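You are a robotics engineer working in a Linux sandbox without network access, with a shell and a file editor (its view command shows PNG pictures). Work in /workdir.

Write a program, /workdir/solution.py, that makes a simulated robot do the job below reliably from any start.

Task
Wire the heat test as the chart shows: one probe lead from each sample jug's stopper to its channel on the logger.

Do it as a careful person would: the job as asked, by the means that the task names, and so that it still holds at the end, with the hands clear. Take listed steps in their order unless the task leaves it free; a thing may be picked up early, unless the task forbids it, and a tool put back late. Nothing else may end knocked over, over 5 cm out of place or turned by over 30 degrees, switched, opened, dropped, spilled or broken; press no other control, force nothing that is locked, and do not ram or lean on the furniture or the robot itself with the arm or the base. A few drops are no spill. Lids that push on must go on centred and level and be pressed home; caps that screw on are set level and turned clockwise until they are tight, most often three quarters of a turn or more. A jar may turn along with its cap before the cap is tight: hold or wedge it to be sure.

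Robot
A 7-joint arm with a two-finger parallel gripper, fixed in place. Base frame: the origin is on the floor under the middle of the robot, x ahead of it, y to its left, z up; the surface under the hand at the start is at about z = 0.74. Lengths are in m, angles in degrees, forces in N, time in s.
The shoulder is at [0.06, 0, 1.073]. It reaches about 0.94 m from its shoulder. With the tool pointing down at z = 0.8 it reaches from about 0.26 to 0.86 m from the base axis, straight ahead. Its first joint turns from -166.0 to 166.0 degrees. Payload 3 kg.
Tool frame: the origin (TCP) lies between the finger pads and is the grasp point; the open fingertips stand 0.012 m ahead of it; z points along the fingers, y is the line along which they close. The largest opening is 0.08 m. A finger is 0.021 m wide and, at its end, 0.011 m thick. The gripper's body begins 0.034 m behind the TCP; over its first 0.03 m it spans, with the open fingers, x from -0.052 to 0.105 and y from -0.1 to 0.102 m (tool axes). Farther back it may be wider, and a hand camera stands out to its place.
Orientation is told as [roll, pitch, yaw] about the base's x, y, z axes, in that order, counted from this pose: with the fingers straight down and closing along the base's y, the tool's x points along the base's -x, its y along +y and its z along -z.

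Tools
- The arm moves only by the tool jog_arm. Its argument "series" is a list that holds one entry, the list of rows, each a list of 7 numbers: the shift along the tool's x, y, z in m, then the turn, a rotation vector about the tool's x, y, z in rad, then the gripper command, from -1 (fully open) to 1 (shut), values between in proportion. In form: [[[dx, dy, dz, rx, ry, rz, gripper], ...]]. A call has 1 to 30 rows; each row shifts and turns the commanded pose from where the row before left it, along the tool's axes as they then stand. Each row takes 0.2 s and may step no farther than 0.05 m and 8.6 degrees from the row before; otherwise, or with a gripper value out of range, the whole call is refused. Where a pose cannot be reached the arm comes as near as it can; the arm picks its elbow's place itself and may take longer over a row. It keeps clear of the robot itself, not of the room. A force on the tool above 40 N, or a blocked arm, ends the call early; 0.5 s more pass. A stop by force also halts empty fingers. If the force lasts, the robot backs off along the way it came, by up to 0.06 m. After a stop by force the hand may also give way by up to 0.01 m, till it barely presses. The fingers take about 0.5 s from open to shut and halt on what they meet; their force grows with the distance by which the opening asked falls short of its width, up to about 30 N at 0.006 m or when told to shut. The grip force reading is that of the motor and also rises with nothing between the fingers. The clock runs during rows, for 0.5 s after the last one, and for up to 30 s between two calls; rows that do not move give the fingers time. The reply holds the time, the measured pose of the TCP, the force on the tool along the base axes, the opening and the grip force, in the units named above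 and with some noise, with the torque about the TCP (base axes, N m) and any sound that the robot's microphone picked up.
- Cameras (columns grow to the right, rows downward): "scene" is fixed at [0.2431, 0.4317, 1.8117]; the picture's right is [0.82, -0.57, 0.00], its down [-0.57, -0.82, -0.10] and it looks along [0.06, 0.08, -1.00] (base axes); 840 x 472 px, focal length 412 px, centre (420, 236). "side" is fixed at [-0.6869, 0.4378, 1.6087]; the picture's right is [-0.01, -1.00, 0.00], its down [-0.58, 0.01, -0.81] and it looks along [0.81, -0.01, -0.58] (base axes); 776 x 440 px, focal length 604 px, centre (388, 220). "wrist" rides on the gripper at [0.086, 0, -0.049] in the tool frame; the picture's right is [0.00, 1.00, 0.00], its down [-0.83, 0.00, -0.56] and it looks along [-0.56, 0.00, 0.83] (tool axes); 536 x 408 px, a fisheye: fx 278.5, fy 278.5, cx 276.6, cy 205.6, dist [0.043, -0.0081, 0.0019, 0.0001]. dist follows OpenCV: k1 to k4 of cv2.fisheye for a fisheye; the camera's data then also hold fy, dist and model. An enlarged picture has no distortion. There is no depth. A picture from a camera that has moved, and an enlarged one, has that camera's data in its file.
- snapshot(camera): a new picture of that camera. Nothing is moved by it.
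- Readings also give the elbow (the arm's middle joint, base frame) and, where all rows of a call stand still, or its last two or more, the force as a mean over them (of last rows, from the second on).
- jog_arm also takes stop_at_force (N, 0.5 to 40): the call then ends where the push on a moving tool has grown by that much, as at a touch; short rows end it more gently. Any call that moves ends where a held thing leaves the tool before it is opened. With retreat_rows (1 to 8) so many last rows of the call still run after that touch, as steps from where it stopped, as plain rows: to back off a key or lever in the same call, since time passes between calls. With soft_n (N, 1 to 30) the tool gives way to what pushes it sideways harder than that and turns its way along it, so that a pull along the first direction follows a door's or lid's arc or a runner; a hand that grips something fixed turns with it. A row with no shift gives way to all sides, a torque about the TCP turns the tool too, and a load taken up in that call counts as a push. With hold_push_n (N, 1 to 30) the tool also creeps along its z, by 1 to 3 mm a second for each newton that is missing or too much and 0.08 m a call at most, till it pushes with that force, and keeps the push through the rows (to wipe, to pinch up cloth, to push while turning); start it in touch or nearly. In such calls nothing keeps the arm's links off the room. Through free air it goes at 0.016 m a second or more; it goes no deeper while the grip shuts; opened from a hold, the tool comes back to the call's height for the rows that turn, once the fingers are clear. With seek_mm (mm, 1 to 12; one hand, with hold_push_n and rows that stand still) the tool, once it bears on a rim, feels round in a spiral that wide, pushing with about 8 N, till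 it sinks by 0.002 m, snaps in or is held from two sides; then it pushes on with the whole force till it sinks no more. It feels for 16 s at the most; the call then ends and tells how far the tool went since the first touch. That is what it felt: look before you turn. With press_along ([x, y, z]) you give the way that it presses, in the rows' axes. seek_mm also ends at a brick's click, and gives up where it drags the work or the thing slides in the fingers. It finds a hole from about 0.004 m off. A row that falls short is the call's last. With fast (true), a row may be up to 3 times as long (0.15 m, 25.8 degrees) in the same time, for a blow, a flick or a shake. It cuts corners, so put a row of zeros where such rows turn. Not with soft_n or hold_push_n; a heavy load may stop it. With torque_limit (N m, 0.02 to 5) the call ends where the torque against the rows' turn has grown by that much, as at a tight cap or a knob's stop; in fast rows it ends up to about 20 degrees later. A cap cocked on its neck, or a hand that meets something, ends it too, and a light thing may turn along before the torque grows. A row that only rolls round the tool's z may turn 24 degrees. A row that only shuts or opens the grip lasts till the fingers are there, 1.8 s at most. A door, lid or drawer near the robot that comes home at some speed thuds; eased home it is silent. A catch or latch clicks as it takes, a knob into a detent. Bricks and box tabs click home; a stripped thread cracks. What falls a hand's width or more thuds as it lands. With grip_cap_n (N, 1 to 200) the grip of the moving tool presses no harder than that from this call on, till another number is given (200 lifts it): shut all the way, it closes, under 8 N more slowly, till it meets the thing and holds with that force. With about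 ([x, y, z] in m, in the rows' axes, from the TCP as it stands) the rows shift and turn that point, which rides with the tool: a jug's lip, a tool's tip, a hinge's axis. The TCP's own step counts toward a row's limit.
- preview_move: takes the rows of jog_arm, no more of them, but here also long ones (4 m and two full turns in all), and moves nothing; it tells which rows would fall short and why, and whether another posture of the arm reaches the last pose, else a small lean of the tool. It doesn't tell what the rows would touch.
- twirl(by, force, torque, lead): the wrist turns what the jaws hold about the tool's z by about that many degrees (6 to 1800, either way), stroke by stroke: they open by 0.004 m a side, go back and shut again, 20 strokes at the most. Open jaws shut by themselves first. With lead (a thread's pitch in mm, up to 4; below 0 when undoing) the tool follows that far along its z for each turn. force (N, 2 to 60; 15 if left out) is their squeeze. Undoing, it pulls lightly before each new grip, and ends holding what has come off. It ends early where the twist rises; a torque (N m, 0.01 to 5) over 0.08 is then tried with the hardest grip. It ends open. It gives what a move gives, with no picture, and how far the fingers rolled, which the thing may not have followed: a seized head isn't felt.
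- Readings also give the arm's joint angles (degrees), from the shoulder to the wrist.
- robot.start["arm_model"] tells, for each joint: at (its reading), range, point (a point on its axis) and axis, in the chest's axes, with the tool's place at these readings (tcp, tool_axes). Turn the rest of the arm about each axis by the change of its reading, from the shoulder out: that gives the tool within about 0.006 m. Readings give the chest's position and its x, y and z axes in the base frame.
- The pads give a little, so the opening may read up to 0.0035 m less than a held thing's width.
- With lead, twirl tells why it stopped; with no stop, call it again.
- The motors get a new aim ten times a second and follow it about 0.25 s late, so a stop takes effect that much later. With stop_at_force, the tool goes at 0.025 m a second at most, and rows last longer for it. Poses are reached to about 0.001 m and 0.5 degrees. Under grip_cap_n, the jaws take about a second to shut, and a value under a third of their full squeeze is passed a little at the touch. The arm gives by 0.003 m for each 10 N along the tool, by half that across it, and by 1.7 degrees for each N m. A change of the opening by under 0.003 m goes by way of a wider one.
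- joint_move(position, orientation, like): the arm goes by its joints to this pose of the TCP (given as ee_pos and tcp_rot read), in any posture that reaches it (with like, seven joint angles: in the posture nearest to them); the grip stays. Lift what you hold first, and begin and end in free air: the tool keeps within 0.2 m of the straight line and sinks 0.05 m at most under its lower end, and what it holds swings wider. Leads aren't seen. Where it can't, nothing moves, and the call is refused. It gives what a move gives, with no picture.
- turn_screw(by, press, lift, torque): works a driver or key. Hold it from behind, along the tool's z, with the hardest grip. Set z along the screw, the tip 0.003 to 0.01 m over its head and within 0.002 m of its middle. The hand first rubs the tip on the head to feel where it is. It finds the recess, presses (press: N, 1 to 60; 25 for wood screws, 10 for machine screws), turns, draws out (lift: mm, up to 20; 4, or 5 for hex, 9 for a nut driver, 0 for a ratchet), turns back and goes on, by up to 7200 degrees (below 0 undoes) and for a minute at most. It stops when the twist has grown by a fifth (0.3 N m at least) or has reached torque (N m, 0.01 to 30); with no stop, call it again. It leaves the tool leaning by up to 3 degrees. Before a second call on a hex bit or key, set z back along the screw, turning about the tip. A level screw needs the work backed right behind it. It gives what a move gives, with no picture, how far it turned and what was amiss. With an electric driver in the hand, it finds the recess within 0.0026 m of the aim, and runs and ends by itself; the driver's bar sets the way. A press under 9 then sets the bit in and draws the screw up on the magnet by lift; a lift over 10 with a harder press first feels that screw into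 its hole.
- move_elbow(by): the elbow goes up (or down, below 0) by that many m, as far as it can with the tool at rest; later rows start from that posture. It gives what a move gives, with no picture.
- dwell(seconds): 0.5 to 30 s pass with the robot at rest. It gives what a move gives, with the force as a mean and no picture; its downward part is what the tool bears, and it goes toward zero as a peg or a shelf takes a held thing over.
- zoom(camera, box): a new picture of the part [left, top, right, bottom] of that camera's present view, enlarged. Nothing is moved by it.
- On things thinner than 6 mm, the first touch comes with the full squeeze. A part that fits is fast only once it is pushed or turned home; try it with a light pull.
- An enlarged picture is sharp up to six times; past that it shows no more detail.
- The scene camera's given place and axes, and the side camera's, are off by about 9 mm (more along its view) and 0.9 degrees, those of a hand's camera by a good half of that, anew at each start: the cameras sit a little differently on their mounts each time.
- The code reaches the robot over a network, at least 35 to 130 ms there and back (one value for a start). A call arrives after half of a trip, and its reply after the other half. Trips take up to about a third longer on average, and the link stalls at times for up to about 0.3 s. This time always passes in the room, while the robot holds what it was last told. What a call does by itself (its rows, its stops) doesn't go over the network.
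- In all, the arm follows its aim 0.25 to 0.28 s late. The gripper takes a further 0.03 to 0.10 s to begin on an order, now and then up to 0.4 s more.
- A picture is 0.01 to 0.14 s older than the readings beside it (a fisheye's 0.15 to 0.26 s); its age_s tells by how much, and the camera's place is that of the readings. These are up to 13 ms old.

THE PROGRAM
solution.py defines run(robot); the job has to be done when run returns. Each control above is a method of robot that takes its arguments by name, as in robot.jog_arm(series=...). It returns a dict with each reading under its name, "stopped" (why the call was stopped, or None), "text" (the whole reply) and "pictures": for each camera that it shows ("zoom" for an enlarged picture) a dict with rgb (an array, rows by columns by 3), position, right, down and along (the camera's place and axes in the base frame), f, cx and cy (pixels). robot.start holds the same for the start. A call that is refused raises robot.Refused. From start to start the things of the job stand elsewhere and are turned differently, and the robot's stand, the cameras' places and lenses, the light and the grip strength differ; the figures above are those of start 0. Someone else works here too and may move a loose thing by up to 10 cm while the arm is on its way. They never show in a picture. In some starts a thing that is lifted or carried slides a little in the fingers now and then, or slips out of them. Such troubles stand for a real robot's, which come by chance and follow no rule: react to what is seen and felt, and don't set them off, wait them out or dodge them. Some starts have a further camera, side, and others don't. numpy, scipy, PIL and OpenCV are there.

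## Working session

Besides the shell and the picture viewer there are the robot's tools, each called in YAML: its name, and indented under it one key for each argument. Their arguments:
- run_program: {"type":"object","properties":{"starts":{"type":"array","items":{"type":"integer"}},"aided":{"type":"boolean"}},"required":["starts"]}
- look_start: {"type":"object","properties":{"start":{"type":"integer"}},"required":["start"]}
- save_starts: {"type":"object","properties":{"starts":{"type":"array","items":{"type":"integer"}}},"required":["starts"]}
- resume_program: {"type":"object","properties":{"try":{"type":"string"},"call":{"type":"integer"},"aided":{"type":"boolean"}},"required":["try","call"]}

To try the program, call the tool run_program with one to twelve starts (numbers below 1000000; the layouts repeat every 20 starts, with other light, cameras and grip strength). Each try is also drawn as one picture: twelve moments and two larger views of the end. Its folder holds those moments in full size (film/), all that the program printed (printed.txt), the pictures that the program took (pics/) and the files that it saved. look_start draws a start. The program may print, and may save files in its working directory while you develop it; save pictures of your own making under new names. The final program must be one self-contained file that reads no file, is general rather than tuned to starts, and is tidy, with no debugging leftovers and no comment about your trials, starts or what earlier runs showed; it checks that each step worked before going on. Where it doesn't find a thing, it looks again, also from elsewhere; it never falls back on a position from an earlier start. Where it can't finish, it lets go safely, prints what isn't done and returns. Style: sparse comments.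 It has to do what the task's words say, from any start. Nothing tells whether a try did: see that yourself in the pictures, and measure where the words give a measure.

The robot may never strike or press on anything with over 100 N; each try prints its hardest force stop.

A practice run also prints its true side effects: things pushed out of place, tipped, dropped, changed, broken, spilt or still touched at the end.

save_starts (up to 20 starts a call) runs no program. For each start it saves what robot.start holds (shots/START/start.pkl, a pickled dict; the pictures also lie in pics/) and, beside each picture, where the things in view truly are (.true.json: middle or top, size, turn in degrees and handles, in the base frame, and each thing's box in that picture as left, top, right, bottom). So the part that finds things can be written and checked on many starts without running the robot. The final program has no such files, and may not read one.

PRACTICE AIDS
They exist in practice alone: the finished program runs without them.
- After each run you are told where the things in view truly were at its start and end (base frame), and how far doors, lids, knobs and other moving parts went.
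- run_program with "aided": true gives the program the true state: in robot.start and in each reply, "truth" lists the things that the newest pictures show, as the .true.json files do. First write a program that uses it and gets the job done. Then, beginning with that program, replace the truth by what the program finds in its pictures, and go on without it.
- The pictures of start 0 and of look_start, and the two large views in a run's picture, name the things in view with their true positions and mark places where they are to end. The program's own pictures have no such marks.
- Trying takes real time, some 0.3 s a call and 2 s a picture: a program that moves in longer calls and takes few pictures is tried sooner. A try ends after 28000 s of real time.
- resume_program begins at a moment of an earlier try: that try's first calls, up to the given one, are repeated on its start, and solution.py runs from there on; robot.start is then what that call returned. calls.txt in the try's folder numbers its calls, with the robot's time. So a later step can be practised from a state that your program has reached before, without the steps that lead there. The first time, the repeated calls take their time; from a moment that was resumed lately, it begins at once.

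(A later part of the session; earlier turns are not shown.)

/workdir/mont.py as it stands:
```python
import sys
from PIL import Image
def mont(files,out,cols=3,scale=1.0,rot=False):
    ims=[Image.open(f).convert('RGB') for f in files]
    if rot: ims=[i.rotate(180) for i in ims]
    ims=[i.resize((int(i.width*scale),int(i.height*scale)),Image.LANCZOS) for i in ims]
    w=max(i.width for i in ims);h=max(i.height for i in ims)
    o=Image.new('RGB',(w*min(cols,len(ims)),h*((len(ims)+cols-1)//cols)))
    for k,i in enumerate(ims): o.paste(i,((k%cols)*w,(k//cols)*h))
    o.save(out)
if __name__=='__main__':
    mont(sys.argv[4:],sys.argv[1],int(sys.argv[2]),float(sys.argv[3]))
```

run_program:
  starts: [7,3,4,8]

```text
start 7: the program ran to its end; ended at 105 s after 97 calls; force stops 0; side effects: none; picture: runs/014_start7/film.png
truly, at the start (base frame, m): probe lead middle [0.043, 0.546, 0.742]; temperature probe middle [0.18, 0.394, 0.746], turned -132.0 degrees; jack plug middle [0.201, 0.445, 0.746], turned 80.0 degrees; probe lead middle [0.23, 0.514, 0.742]; temperature probe middle [0.31, 0.344, 0.746], turned -172.0 degrees; jack plug middle [0.358, 0.371, 0.746], turned 152.0 degrees; probe lead middle [0.482, 0.07, 0.742]; temperature probe middle [0.322, 0.197, 0.746], turned -138.0 degrees; jack plug middle [0.371, 0.221, 0.746], turned -143.0 degrees; probe lead middle [0.598, 0.164, 0.742]; temperature probe middle [0.428, 0.278, 0.746], turned -133.0 degrees; jack plug middle [0.476, 0.306, 0.746], turned -138.0 degrees; sample jug middle [0.632, 0.349, 0.862], turned -135.0 degrees; sample jug middle [0.377, 0.604, 0.862], turned -135.0 degrees; sample jug middle [0.74, 0.225, 0.862], turned -138.0 degrees
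truly, at the end (base frame, m): probe lead middle [0.045, 0.524, 0.742]; temperature probe middle [0.19, 0.408, 0.746], turned -90.0 degrees; jack plug middle [0.21, 0.448, 0.746], turned -145.0 degrees; probe lead middle [0.23, 0.514, 0.742]; temperature probe middle [0.31, 0.344, 0.746], turned -172.0 degrees; jack plug middle [0.358, 0.371, 0.746], turned 152.0 degrees; probe lead middle [0.47, 0.067, 0.742]; temperature probe middle [0.326, 0.203, 0.747], turned -164.0 degrees; jack plug middle [0.373, 0.221, 0.746], turned 25.0 degrees; probe lead middle [0.598, 0.164, 0.742]; temperature probe middle [0.428, 0.278, 0.746], turned -133.0 degrees; jack plug middle [0.476, 0.306, 0.746], turned -138.0 degrees; sample jug middle [0.377, 0.604, 0.862], turned -135.0 degrees; sample jug middle [0.268, 0.717, 0.862], turned -131.0 degrees
## 0 plug [ 0.0922 -0.2109  0.016 ] skew 25
refit [0.6887 0.0273 0.    ] 0.5874661803245544
touch True 0.01595910027500058 [-1.1, -0.2, 0.4]
w 0.0108 [-0.35 -0.03  3.49]
w 0.0108 [ 0.   -0.13 -0.04]
## 1 plug [-0.1984 -0.1736  0.016 ] skew 40
refit [ 0.0472 -0.3778  0.    ] 0.6042041182518005
touch True 0.015859100275000593 [0.3, 1.0, 0.4]
w 0.0105 [-0.13  0.26  0.57]
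w 0.0105 [ 0.13 -0.01  0.06]
## 2 probe [ 0.0887 -0.2635  0.016 ] skew 30
refit [ 0.1206 -0.2997  0.    ] 0.9011363983154297
touch True 0.01595910027500058 [-0.8, -0.1, 1.3]
w 0.0118 [ 0.8  -0.16  6.98]
w 0.0118 [ 0.02 -0.07 -0.33]
## 3 probe [-0.1917 -0.2256  0.016 ] skew 45
refit [-0.2388 -1.6941  0.    ] 0.8996683359146118
touch True 0.01605910027500057 [0.6, -0.6, 0.6]
w 0.0113 [-0.24  0.55  1.37]
w 0.0113 [-0.04 -0.03 -0.1 ]

start 3: the program ran to its end; ended at 59 s after 51 calls; force stops 0; side effects: none; picture: runs/014_start3/film.png
truly, at the start (base frame, m): probe lead middle [0.022, 0.595, 0.742]; temperature probe middle [0.125, 0.419, 0.746], turned -144.0 degrees; jack plug middle [0.156, 0.464, 0.746], turned 68.0 degrees; probe lead middle [0.137, 0.665, 0.742]; temperature probe middle [0.263, 0.503, 0.746], turned -136.0 degrees; jack plug middle [0.287, 0.553, 0.746], turned 76.0 degrees; probe lead middle [0.521, 0.17, 0.742]; temperature probe middle [0.34, 0.266, 0.746], turned -127.0 degrees; jack plug middle [0.384, 0.298, 0.746], turned -133.0 degrees; probe lead middle [0.458, 0.289, 0.742]; temperature probe middle [0.275, 0.381, 0.746], turned -126.0 degrees; jack plug middle [0.318, 0.414, 0.746], turned -131.0 degrees; sample jug middle [0.271, 0.71, 0.862], turned -135.0 degrees; sample jug middle [0.165, 0.816, 0.862], turned -135.0 degrees
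truly, at the end (base frame, m): probe lead middle [0.022, 0.595, 0.742]; temperature probe middle [0.125, 0.419, 0.746], turned -144.0 degrees; jack plug middle [0.156, 0.464, 0.746], turned 68.0 degrees; probe lead middle [0.131, 0.656, 0.742]; temperature probe middle [0.262, 0.502, 0.746], turned -136.0 degrees; jack plug middle [0.26, 0.523, 0.746], turned 52.0 degrees; probe lead middle [0.521, 0.17, 0.742]; temperature probe middle [0.34, 0.266, 0.746], turned -127.0 degrees; jack plug middle [0.384, 0.298, 0.746], turned -134.0 degrees; probe lead middle [0.442, 0.283, 0.742]; temperature probe middle [0.274, 0.38, 0.746], turned 57.0 degrees; jack plug middle [0.283, 0.39, 0.746], turned -129.0 degrees; sample jug middle [0.526, 0.455, 0.862], turned -135.0 degrees; sample jug middle [0.271, 0.71, 0.862], turned -135.0 degrees; sample jug middle [0.633, 0.333, 0.862], turned -139.0 degrees; sample jug middle [0.165, 0.816, 0.862], turned -135.0 degrees
## 0 plug [-0.0628 -0.0357  0.016 ] skew 78
refit [-0.0715  0.7986  0.    ] 0.515947699546814
touch True 0.017770447126459143 [-0.5, -0.6, 1.0]
w 0.0353 [ 0.13  0.17 -0.06]
w 0.0353 [-0.25  0.18 -0.5 ]
## 1 plug [ 0.0677 -0.1108  0.016 ] skew 24
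refit [ 0.0786 -0.6822  0.    ] 0.6325114369392395
touch True 0.01587044712645913 [-0.3, 0.0, 1.6]
w 0.0106 [ 0.14 -0.71  3.59]
w 0.0106 [ 0.06 -0.04 -0.02]

start 4: the program ran to its end; ended at 30 s after 25 calls; force stops 0; side effects: none; picture: runs/014_start4/film.png
truly, at the start (base frame, m): probe lead middle [0.004, 0.618, 0.742]; temperature probe middle [0.138, 0.464, 0.746], turned -133.0 degrees; jack plug middle [0.16, 0.515, 0.746], turned 79.0 degrees; probe lead middle [0.136, 0.612, 0.742]; temperature probe middle [0.256, 0.452, 0.746], turned -144.0 degrees; jack plug middle [0.287, 0.497, 0.746], turned 116.0 degrees; probe lead middle [0.383, 0.126, 0.739]; temperature probe middle [0.257, 0.287, 0.746], turned 30.0 degrees; jack plug middle [0.311, 0.298, 0.746], turned 30.0 degrees; probe lead middle [0.533, 0.24, 0.742]; temperature probe middle [0.392, 0.368, 0.746], turned -127.0 degrees; jack plug middle [0.433, 0.404, 0.746], turned -141.0 degrees; sample jug middle [0.712, 0.271, 0.862], turned -137.0 degrees; sample jug middle [0.595, 0.399, 0.862], turned -129.0 degrees
truly, at the end (base frame, m): probe lead middle [0.004, 0.618, 0.742]; temperature probe middle [0.138, 0.464, 0.746], turned -133.0 degrees; jack plug middle [0.16, 0.515, 0.746], turned 79.0 degrees; probe lead middle [0.13, 0.605, 0.742]; temperature probe middle [0.256, 0.451, 0.746], turned -142.0 degrees; jack plug middle [0.26, 0.469, 0.746], turned 37.0 degrees; probe lead middle [0.383, 0.126, 0.739]; temperature probe middle [0.257, 0.287, 0.746], turned 30.0 degrees; jack plug middle [0.311, 0.298, 0.746], turned 30.0 degrees; probe lead middle [0.533, 0.24, 0.742]; temperature probe middle [0.392, 0.368, 0.746], turned -127.0 degrees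; jack plug middle [0.433, 0.404, 0.746], turned -141.0 degrees; sample jug middle [0.341, 0.634, 0.862], turned -134.0 degrees; sample jug middle [0.2, 0.723, 0.862], turned -135.0 degrees; sample jug middle [0.595, 0.399, 0.862], turned -129.0 degrees
## 0 plug [ 0.0561 -0.0363  0.016 ] skew 87
## 1 plug [-0.1243 -0.0747  0.016 ] skew 63
refit [0.5378 0.8837 0.    ] 0.533138632774353
touch True 0.016119994436858964 [-0.4, -0.1, 1.8]
w 0.0281 [ 0.05 -0.39  2.71]
w 0.0281 [-0.1  -0.13  0.14]

start 8: the program ran to its end; ended at 62 s after 52 calls; force stops 0; side effects: none; picture: runs/014_start8/film.png
truly, at the start (base frame, m): probe lead middle [0.03, 0.613, 0.742]; temperature probe middle [0.176, 0.471, 0.746], turned -128.0 degrees; jack plug middle [0.194, 0.523, 0.746], turned 84.0 degrees; probe lead middle [0.167, 0.611, 0.742]; temperature probe middle [0.28, 0.441, 0.746], turned -141.0 degrees; jack plug middle [0.308, 0.488, 0.746], turned 72.0 degrees; probe lead middle [0.509, 0.238, 0.743]; temperature probe middle [0.322, 0.323, 0.746], turned 60.0 degrees; jack plug middle [0.366, 0.358, 0.746], turned 60.0 degrees; probe lead middle [0.549, 0.318, 0.743]; temperature probe middle [0.399, 0.456, 0.746], turned 38.0 degrees; jack plug middle [0.449, 0.478, 0.746], turned -142.0 degrees; sample jug middle [0.597, 0.455, 0.862], turned -135.0 degrees; sample jug middle [0.703, 0.349, 0.862], turned -135.0 degrees
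truly, at the end (base frame, m): probe lead middle [0.03, 0.613, 0.742]; temperature probe middle [0.176, 0.471, 0.746], turned -128.0 degrees; jack plug middle [0.194, 0.523, 0.746], turned 84.0 degrees; probe lead middle [0.162, 0.601, 0.742]; temperature probe middle [0.279, 0.441, 0.746], turned -140.0 degrees; jack plug middle [0.283, 0.458, 0.746], turned 47.0 degrees; probe lead middle [0.509, 0.238, 0.743]; temperature probe middle [0.322, 0.323, 0.746], turned 59.0 degrees; jack plug middle [0.366, 0.358, 0.746], turned 62.0 degrees; probe lead middle [0.542, 0.311, 0.743]; temperature probe middle [0.397, 0.454, 0.747], turned 43.0 degrees; jack plug middle [0.425, 0.451, 0.746], turned -151.0 degrees; sample jug middle [0.342, 0.71, 0.862], turned -135.0 degrees; sample jug middle [0.597, 0.455, 0.862], turned -135.0 degrees; sample jug middle [0.236, 0.827, 0.862], turned -131.0 degrees; sample jug middle [0.703, 0.349, 0.862], turned -135.0 degrees
## 0 plug [ 0.0651 -0.0245  0.016 ] skew 78
refit [-0.1166 -0.7868  0.    ] 0.5898810625076294
touch True 0.018395444995503718 [-0.7, 0.8, 1.0]
w 0.0354 [-0.09 -0.06  0.1 ]
w 0.0354 [ 0.09 -0.25 -0.08]
## 1 plug [-0.0533 -0.1163  0.016 ] skew 6
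refit [0.0077 0.2245 0.    ] 0.6150652170181274
touch True 0.01619544499550374 [-0.1, -0.2, 0.4]
w 0.0106 [0.01 0.13 0.95]
w 0.0106 [ 0.    0.17 -0.44]
```

```bash
cd /workdir; python mont.py v/a.png 5 0.52 runs/014_start7/g?_?.png runs/014_start3/g0_?.png runs/014_start4/g1_?.png runs/014_start8/g0_?.png
```

```text
(no output)
```

View /workdir/v/a.png

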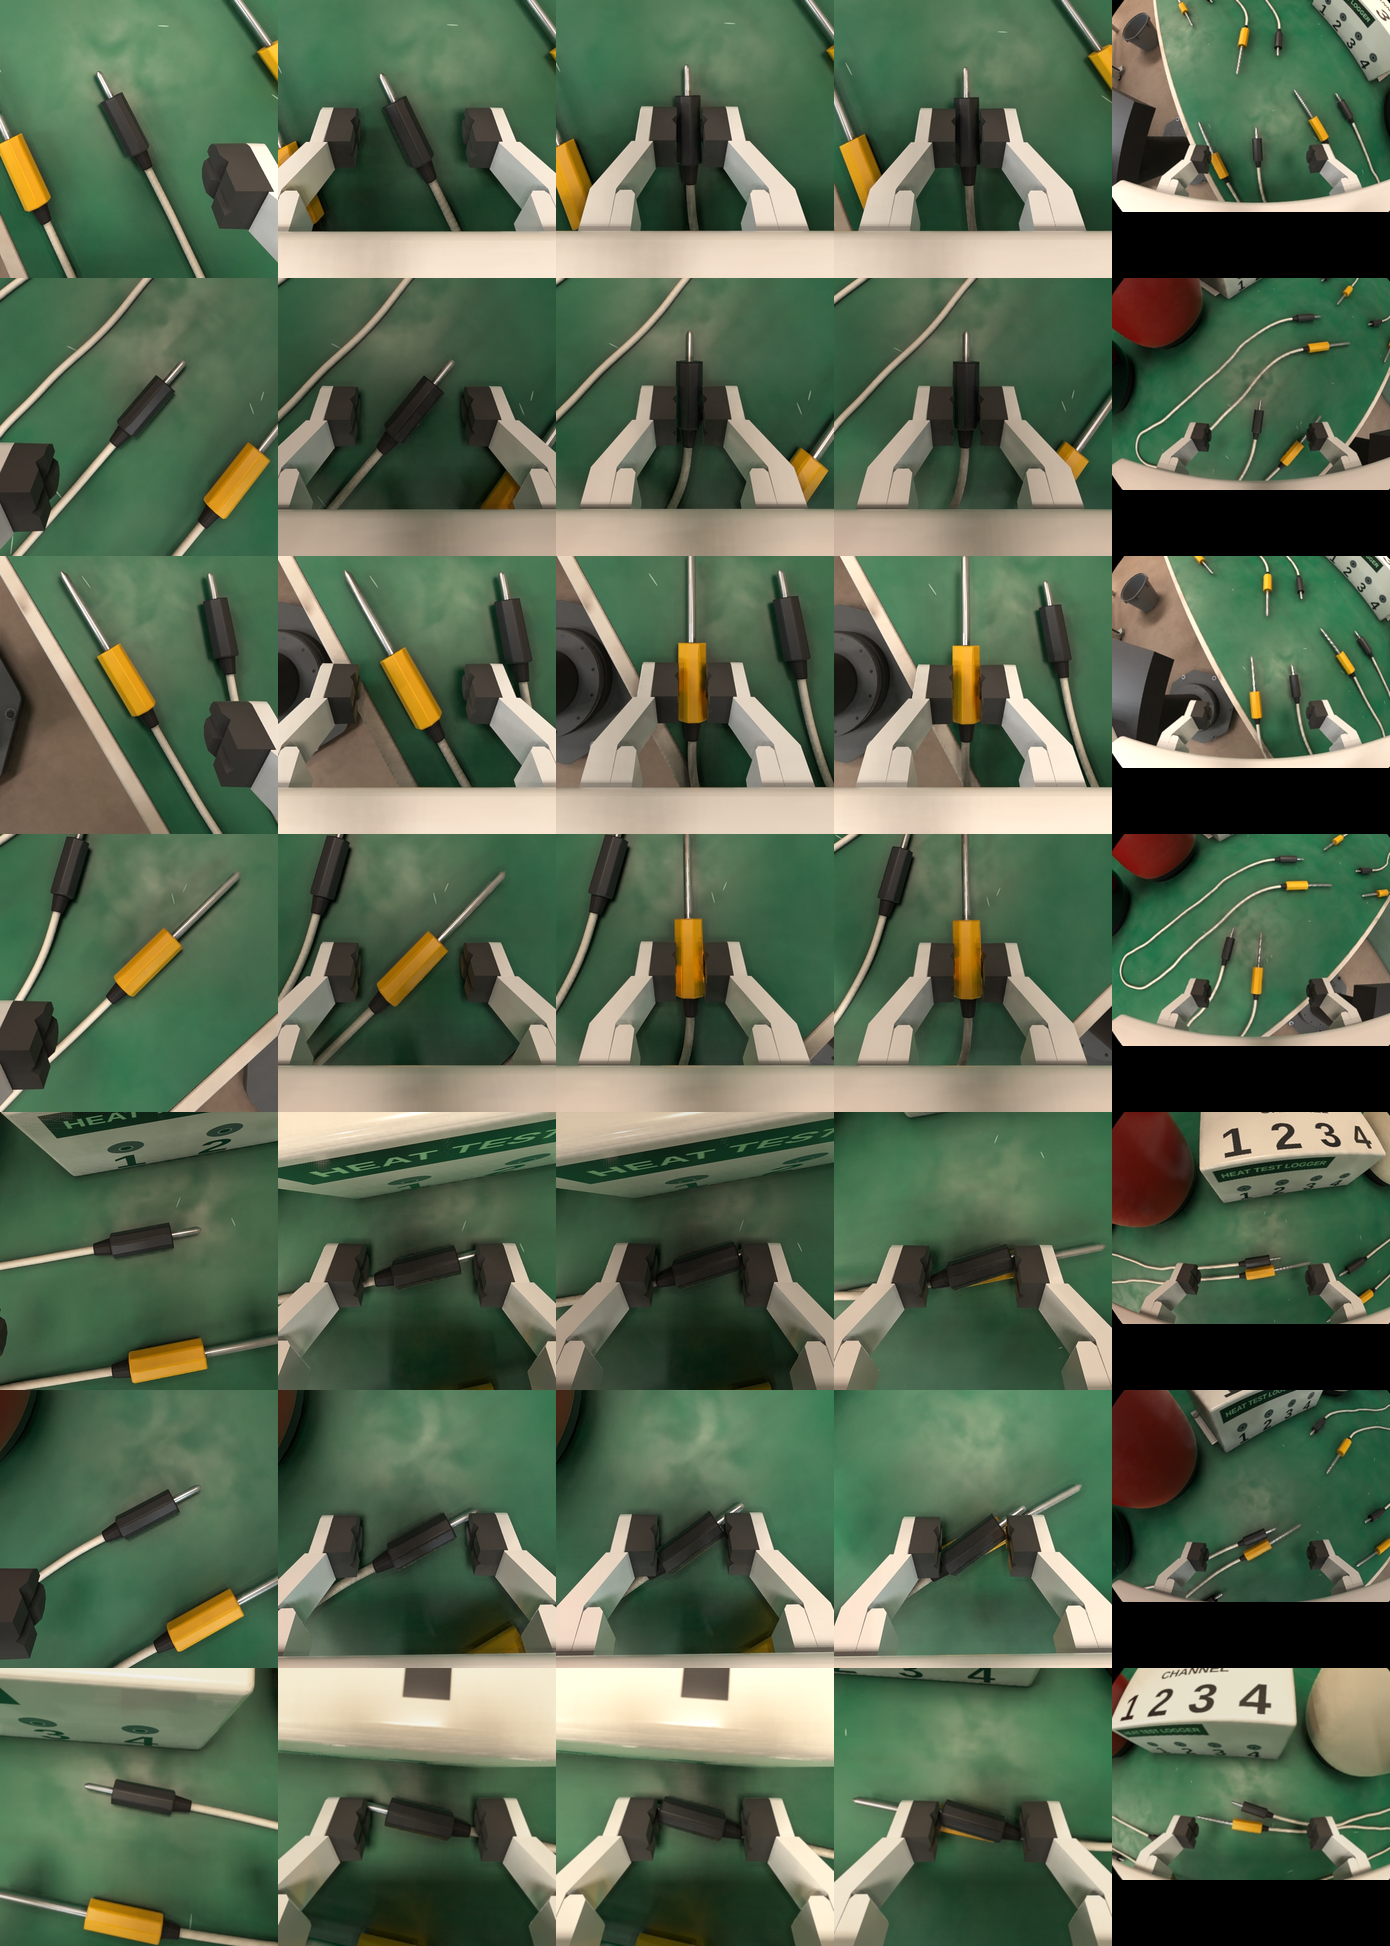

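```bash
cd /workdir; cat runs/014_start7/calls.txt | head -30 | cut -c1-200; ls runs/014_start7/pics | grep png | tr '\n' ' '; cat runs/014_start7/pics/020_zoom.json 2>/dev/null | head -30; cat runs/008_start0/pics/153_zoom.json
```

```text
1 1.1 s jog_arm
2 2.9 s joint_move
3 4.6 s joint_move
4 5.6 s dwell
5 5.7 s zoom
6 7.1 s jog_arm
7 9.7 s jog_arm
8 10.8 s jog_arm
9 13.2 s jog_arm
10 14.0 s jog_arm
11 15.0 s dwell
12 15.1 s zoom
13 16.3 s jog_arm
14 17.3 s dwell
15 17.4 s zoom
16 18.2 s jog_arm
17 19.3 s dwell
18 19.3 s zoom
19 20.1 s jog_arm
20 21.3 s jog_arm
21 22.3 s jog_arm
22 23.7 s jog_arm
23 23.7 s snapshot
24 24.7 s jog_arm
25 27.2 s joint_move
26 29.2 s joint_move
27 31.1 s joint_move
28 32.2 s dwell
29 32.3 s zoom
30 33.8 s jog_arm
000_scene.png 000_side.png 000_wrist.png 006_zoom.png 014_zoom.png 018_zoom.png 021_zoom.png 027_wrist.png 034_zoom.png 043_zoom.png 046_zoom.png 049_zoom.png 055_wrist.png 064_zoom.png 073_zoom.png 076_zoom.png 079_zoom.png 085_wrist.png 094_zoom.png 103_zoom.png 106_zoom.png 109_zoom.png 115_wrist.png {"position": [0.1644, 0.6903, 1.0104], "right": [-0.967, 0.2548, -0.0035], "down": [0.0451, 0.1847, 0.9817], "along": [0.2508, 0.9492, -0.19], "f": 536.6, "cx": 269.4, "cy": 205.4, "age_s": 0.209}
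```

```bash
cd /workdir; cut -c1-130 runs/006_start0/printed.txt | awk 'NR<=200' | grep -n . | sed -n '1,12p;60,125p'; cut -c1-130 runs/005_start0/printed.txt | tail -22
```

```text
1:offset 0 0.005
2:## u v z [ -0.3536 -36.6988  15.9   ] F [-0.1061 -0.0495 -0.03  ] [0.0, 0.0, 0.03] []
3:STOPPED stopped in row 8: the force on the tool changed by as much as was asked; the commanded pose now lies on the row's line, as
4:## u v z [  0.1414 -32.9512  16.    ] F [-0.1414 -0.7071  0.1   ] [-0.02, 0.02, 0.02] []
5:## u v z [  0.1414 -32.9512  15.9   ] F [-0.099  -0.4525  0.12  ] [-0.01, 0.01, 0.02] []
6:offset 0.003 0
7:## u v z [  2.687  -36.2039  11.1   ] F [-0.0707 -0.2546 -0.32  ] [0.02, -0.01, -0.01] []
8:STOPPED stopped in row 9: the force on the tool changed by as much as was asked; the commanded pose now lies on the row's line, as
9:## u v z [  2.687  -32.9512  10.8   ] F [-0.1414 -1.5556 -0.7   ] [-0.02, -0.02, -0.02] []
10:## u v z [  2.687  -32.9512  10.8   ] F [-0.2475 -1.0677 -0.31  ] [0.01, 0.0, -0.03] []
11:offset 0.002 0
12:## u v z [  2.6163 -36.5574  10.7   ] F [-0.0424 -0.198  -0.01  ] [0.0, 0.01, 0.01] []
2.3 [0.3305 0.4002 1.0505] [0.1, 0.1, 45.2] err [0.5 0.2 0.5] [-0.0002  0.1414  0.1999] F [0.1, -0.1, -0.8] w 0.0801 0.1 q [36.8, 
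5.3 [0.2398 0.4901 1.    ] [0.1, 0.1, 139.2] err [-0.2  0.1  0. ] [-0.1411 -0.0101  0.1999] F [-0.6, 0.4, 0.6] w 0.0801 0.1 q [46.
7.1 [0.2334 0.4913 0.8262] [-0.2, 45.0, 138.6] err [0.0603 0.3796 0.2   ] [ 0.1064 -0.0932 -0.2586] F [0.1, -0.3, 0.2] w 0.0356 0.
8.1 [0.2332 0.491  0.8261] [-0.1, 44.9, 138.7]  F [1.1, -0.8, -0.5] w 0.0356 0.1 q [67.0, 33.6, 16.1, 112.5, -47.1, 73.5, -26.0] {
9.2 [0.2329 0.4918 0.7654] [-0.1, 45.0, 138.7] err [-0.4397  0.8796 -0.6   ] [ 0.0532 -0.0465 -0.2293] F [-0.3, 0.6, 1.0] w 0.0356
STOPPED stopped in row 8: the force on the tool changed by as much as was asked; the commanded pose now lies on the row's line, as
11.4 [0.2331 0.4917 0.756 ] [0.0, 45.0, 138.8] err [-0.2397  0.7796  5.    ] [-0.  -0.  -0.2] F [-1.4, 0.2, 1.2] w 0.0357 0.2 q [6
12.5 [0.2333 0.4917 0.756 ] [0.0, 45.0, 138.7]  F [0.5, -0.2, -0.7] w 0.0356 0.0 q [68.1, 42.7, 14.3, 108.9, -50.4, 69.7, -21.9] {
13.2 [0.2334 0.4915 0.7571] [-0.1, 44.9, 138.7] err [ 0.3 -0.2  0.1] [ 0.1191  0.0285 -0.0294] F [-0.5, 0.6, -0.2] w 0.0356 0.1 q 
14.3 [0.2334 0.4914 0.7569] [0.0, 45.0, 138.7]  F [-0.2, 0.8, 0.6] w 0.0356 0.0 q [68.1, 42.6, 14.3, 109.0, -50.3, 69.7, -21.9] {'
15.8 [0.2334 0.4914 0.7569] [0.0, 45.0, 138.8]  F [-0.3, 0.1, -0.6] w 0.011 29.6 q [68.1, 42.6, 14.3, 109.0, -50.4, 69.7, -21.9] {
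17.1 [0.2326 0.4903 0.8164] [0.0, 44.9, 138.8] err [-0.5 -1.4 -0.6] [0.0659 0.0752 0.    ] F [-0.3, 0.0, -0.6] w 0.011 29.7 q [66.
18.1 [0.2326 0.4907 0.8164] [0.0, 45.0, 138.8]  F [0.0, 0.5, 0.3] w 0.011 30.3 q [66.9, 34.8, 16.2, 112.2, -47.7, 73.0, -25.3] {'m
22.0 [0.3608 0.501  0.8155] [-0.1, 45.1, -134.8] err [ 0.2975 -1.3025 -0.8   ] [ 0.1207 -0.0205  0.2708] F [0.0, -0.1, 0.1] w 0.01
23.2 [0.3832 0.5242 0.7849] [-0.2, 45.1, -134.9] err [ 0.4236 -0.3764 -0.4   ] [0.1706 0.0294 0.2415] F [0.0, 0.6, -0.1] w 0.011 2
24.2 [0.383 0.524 0.785] [-0.1, 45.1, -134.9]  F [0.0, 0.0, -0.2] w 0.011 29.5 q [47.5, 36.9, 9.2, 114.0, -145.2, 19.0, -30.3] {'m
```

```bash
cd /workdir; cut -c1-110 runs/006_start0/printed.txt | sed -n '12,58p' | grep -v '^$' | sed 's/## u v z//' | cut -c1-75; grep -m1 STOPPED runs/006_start0/printed.txt
```

```text
 [  2.6163 -36.5574  10.7   ] F [-0.0424 -0.198  -0.01  ] [0.0, 0.01, 0.01]
STOPPED stopped in row 11: the force on the tool changed by as much as was 
 [  0.2828 -28.4257  10.6   ] F [-2.3335 -0.2121 -0.4   ] [0.0, 0.04, 0.05]
 [  0.2828 -28.4257  10.6   ] F [-2.3971 -0.7707 -0.21  ] [0.03, 0.03, 0.07
offset 0 0.002
 [  1.9092 -37.1231  13.5   ] F [ 0.1697  0.0141 -0.01  ] [-0.05, 0.01, 0.0
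STOPPED stopped in row 9: the force on the tool changed by as much as was a
 [  1.6971 -32.9512  13.3   ] F [ 0.1414 -0.9899  0.6   ] [0.01, 0.01, 0.0]
 [  1.6971 -32.9512  13.3   ] F [-0.1697 -0.6364 -0.17  ] [-0.01, -0.01, -0
offset 0 -0.002
 [ -0.1414 -36.3453   9.7   ] F [-0.     -0.3394  0.11  ] [0.01, -0.01, -0.
STOPPED stopped in row 9: the force on the tool changed by as much as was a
 [  0.2828 -31.9612   9.5   ] F [-0.3536 -0.495   0.6   ] [0.01, 0.0, -0.03
 [  0.2121 -32.0319   9.5   ] F [-0.4525 -0.3394  0.83  ] [0.03, -0.01, 0.0
offset 0 0
 [  0.2121 -36.8403  10.8   ] F [-0.099   0.2263 -0.21  ] [0.02, 0.0, -0.05
STOPPED stopped in row 10: the force on the tool changed by as much as was 
 [ -0.495  -31.7491  10.4   ] F [ 0.3536 -1.6263 -0.1   ] [0.0, -0.01, -0.0
 [ -0.495  -31.7491  10.4   ] F [ 0.5657 -1.0465  0.34  ] [-0.03, -0.03, -0
 [  0.1414 -30.6884  10.5   ] F [ 2.3829 -1.1384  0.45  ] [-0.01, -0.03, -0
 [  0.2121 -30.052   10.6   ] F [ 1.4354 -1.5486  0.07  ] [-0.04, 0.0, -0.0
 [  0.2828 -28.7085  10.6   ] F [ 1.4637 -2.5668 -0.08  ] [-0.05, -0.01, -0
 [  0.2828 -28.7085  10.6   ] F [ 1.9092 -2.6446 -0.2   ] [-0.04, 0.01, -0.
 [  0.0707 -27.365   10.6   ] F [ 1.6193 -2.4395  0.08  ] [-0.03, 0.0, -0.0
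 [  0.2121 -26.2337  10.5   ] F [ 1.69   -2.4819  0.06  ] [-0.05, 0.02, -0.
 [  0.2121 -25.3851  10.7   ] F [ 1.6334 -3.1749  0.12  ] [-0.07, 0.01, -0.
 [  0.2121 -25.1023  10.8   ] F [ 1.8102 -4.4406  0.11  ] [-0.02, 0.02, -0.
 [  0.2121 -24.1123  10.7   ] F [ 2.1991 -5.7205  0.02  ] [-0.03, 0.03, -0.
 [  0.2121 -23.8295  10.7   ] F [ 2.7365 -7.0216  0.9   ] [-0.04, 0.03, -0.
 [  0.1414 -23.7588  10.7   ] F [ 2.8921 -7.9974  0.55  ] [-0.03, -0.01, -0
 [  0.2121 -23.1224  10.8   ] F [ 3.2385 -8.952   0.89  ] [-0.08, 0.01, -0.
 [  0.1414 -22.7688  10.8   ] F [  3.8113 -10.3591   1.09  ] [-0.07, 0.03, 
 [  0.1414 -20.5061  10.7   ] F [ 2.0577 -8.0681  0.07  ] [-0.06, -0.01, -0
STOPPED stopped in row 8: the force on the tool changed by as much as was asked; the commanded pose now lies on the row's line, as far along as the tool got
```

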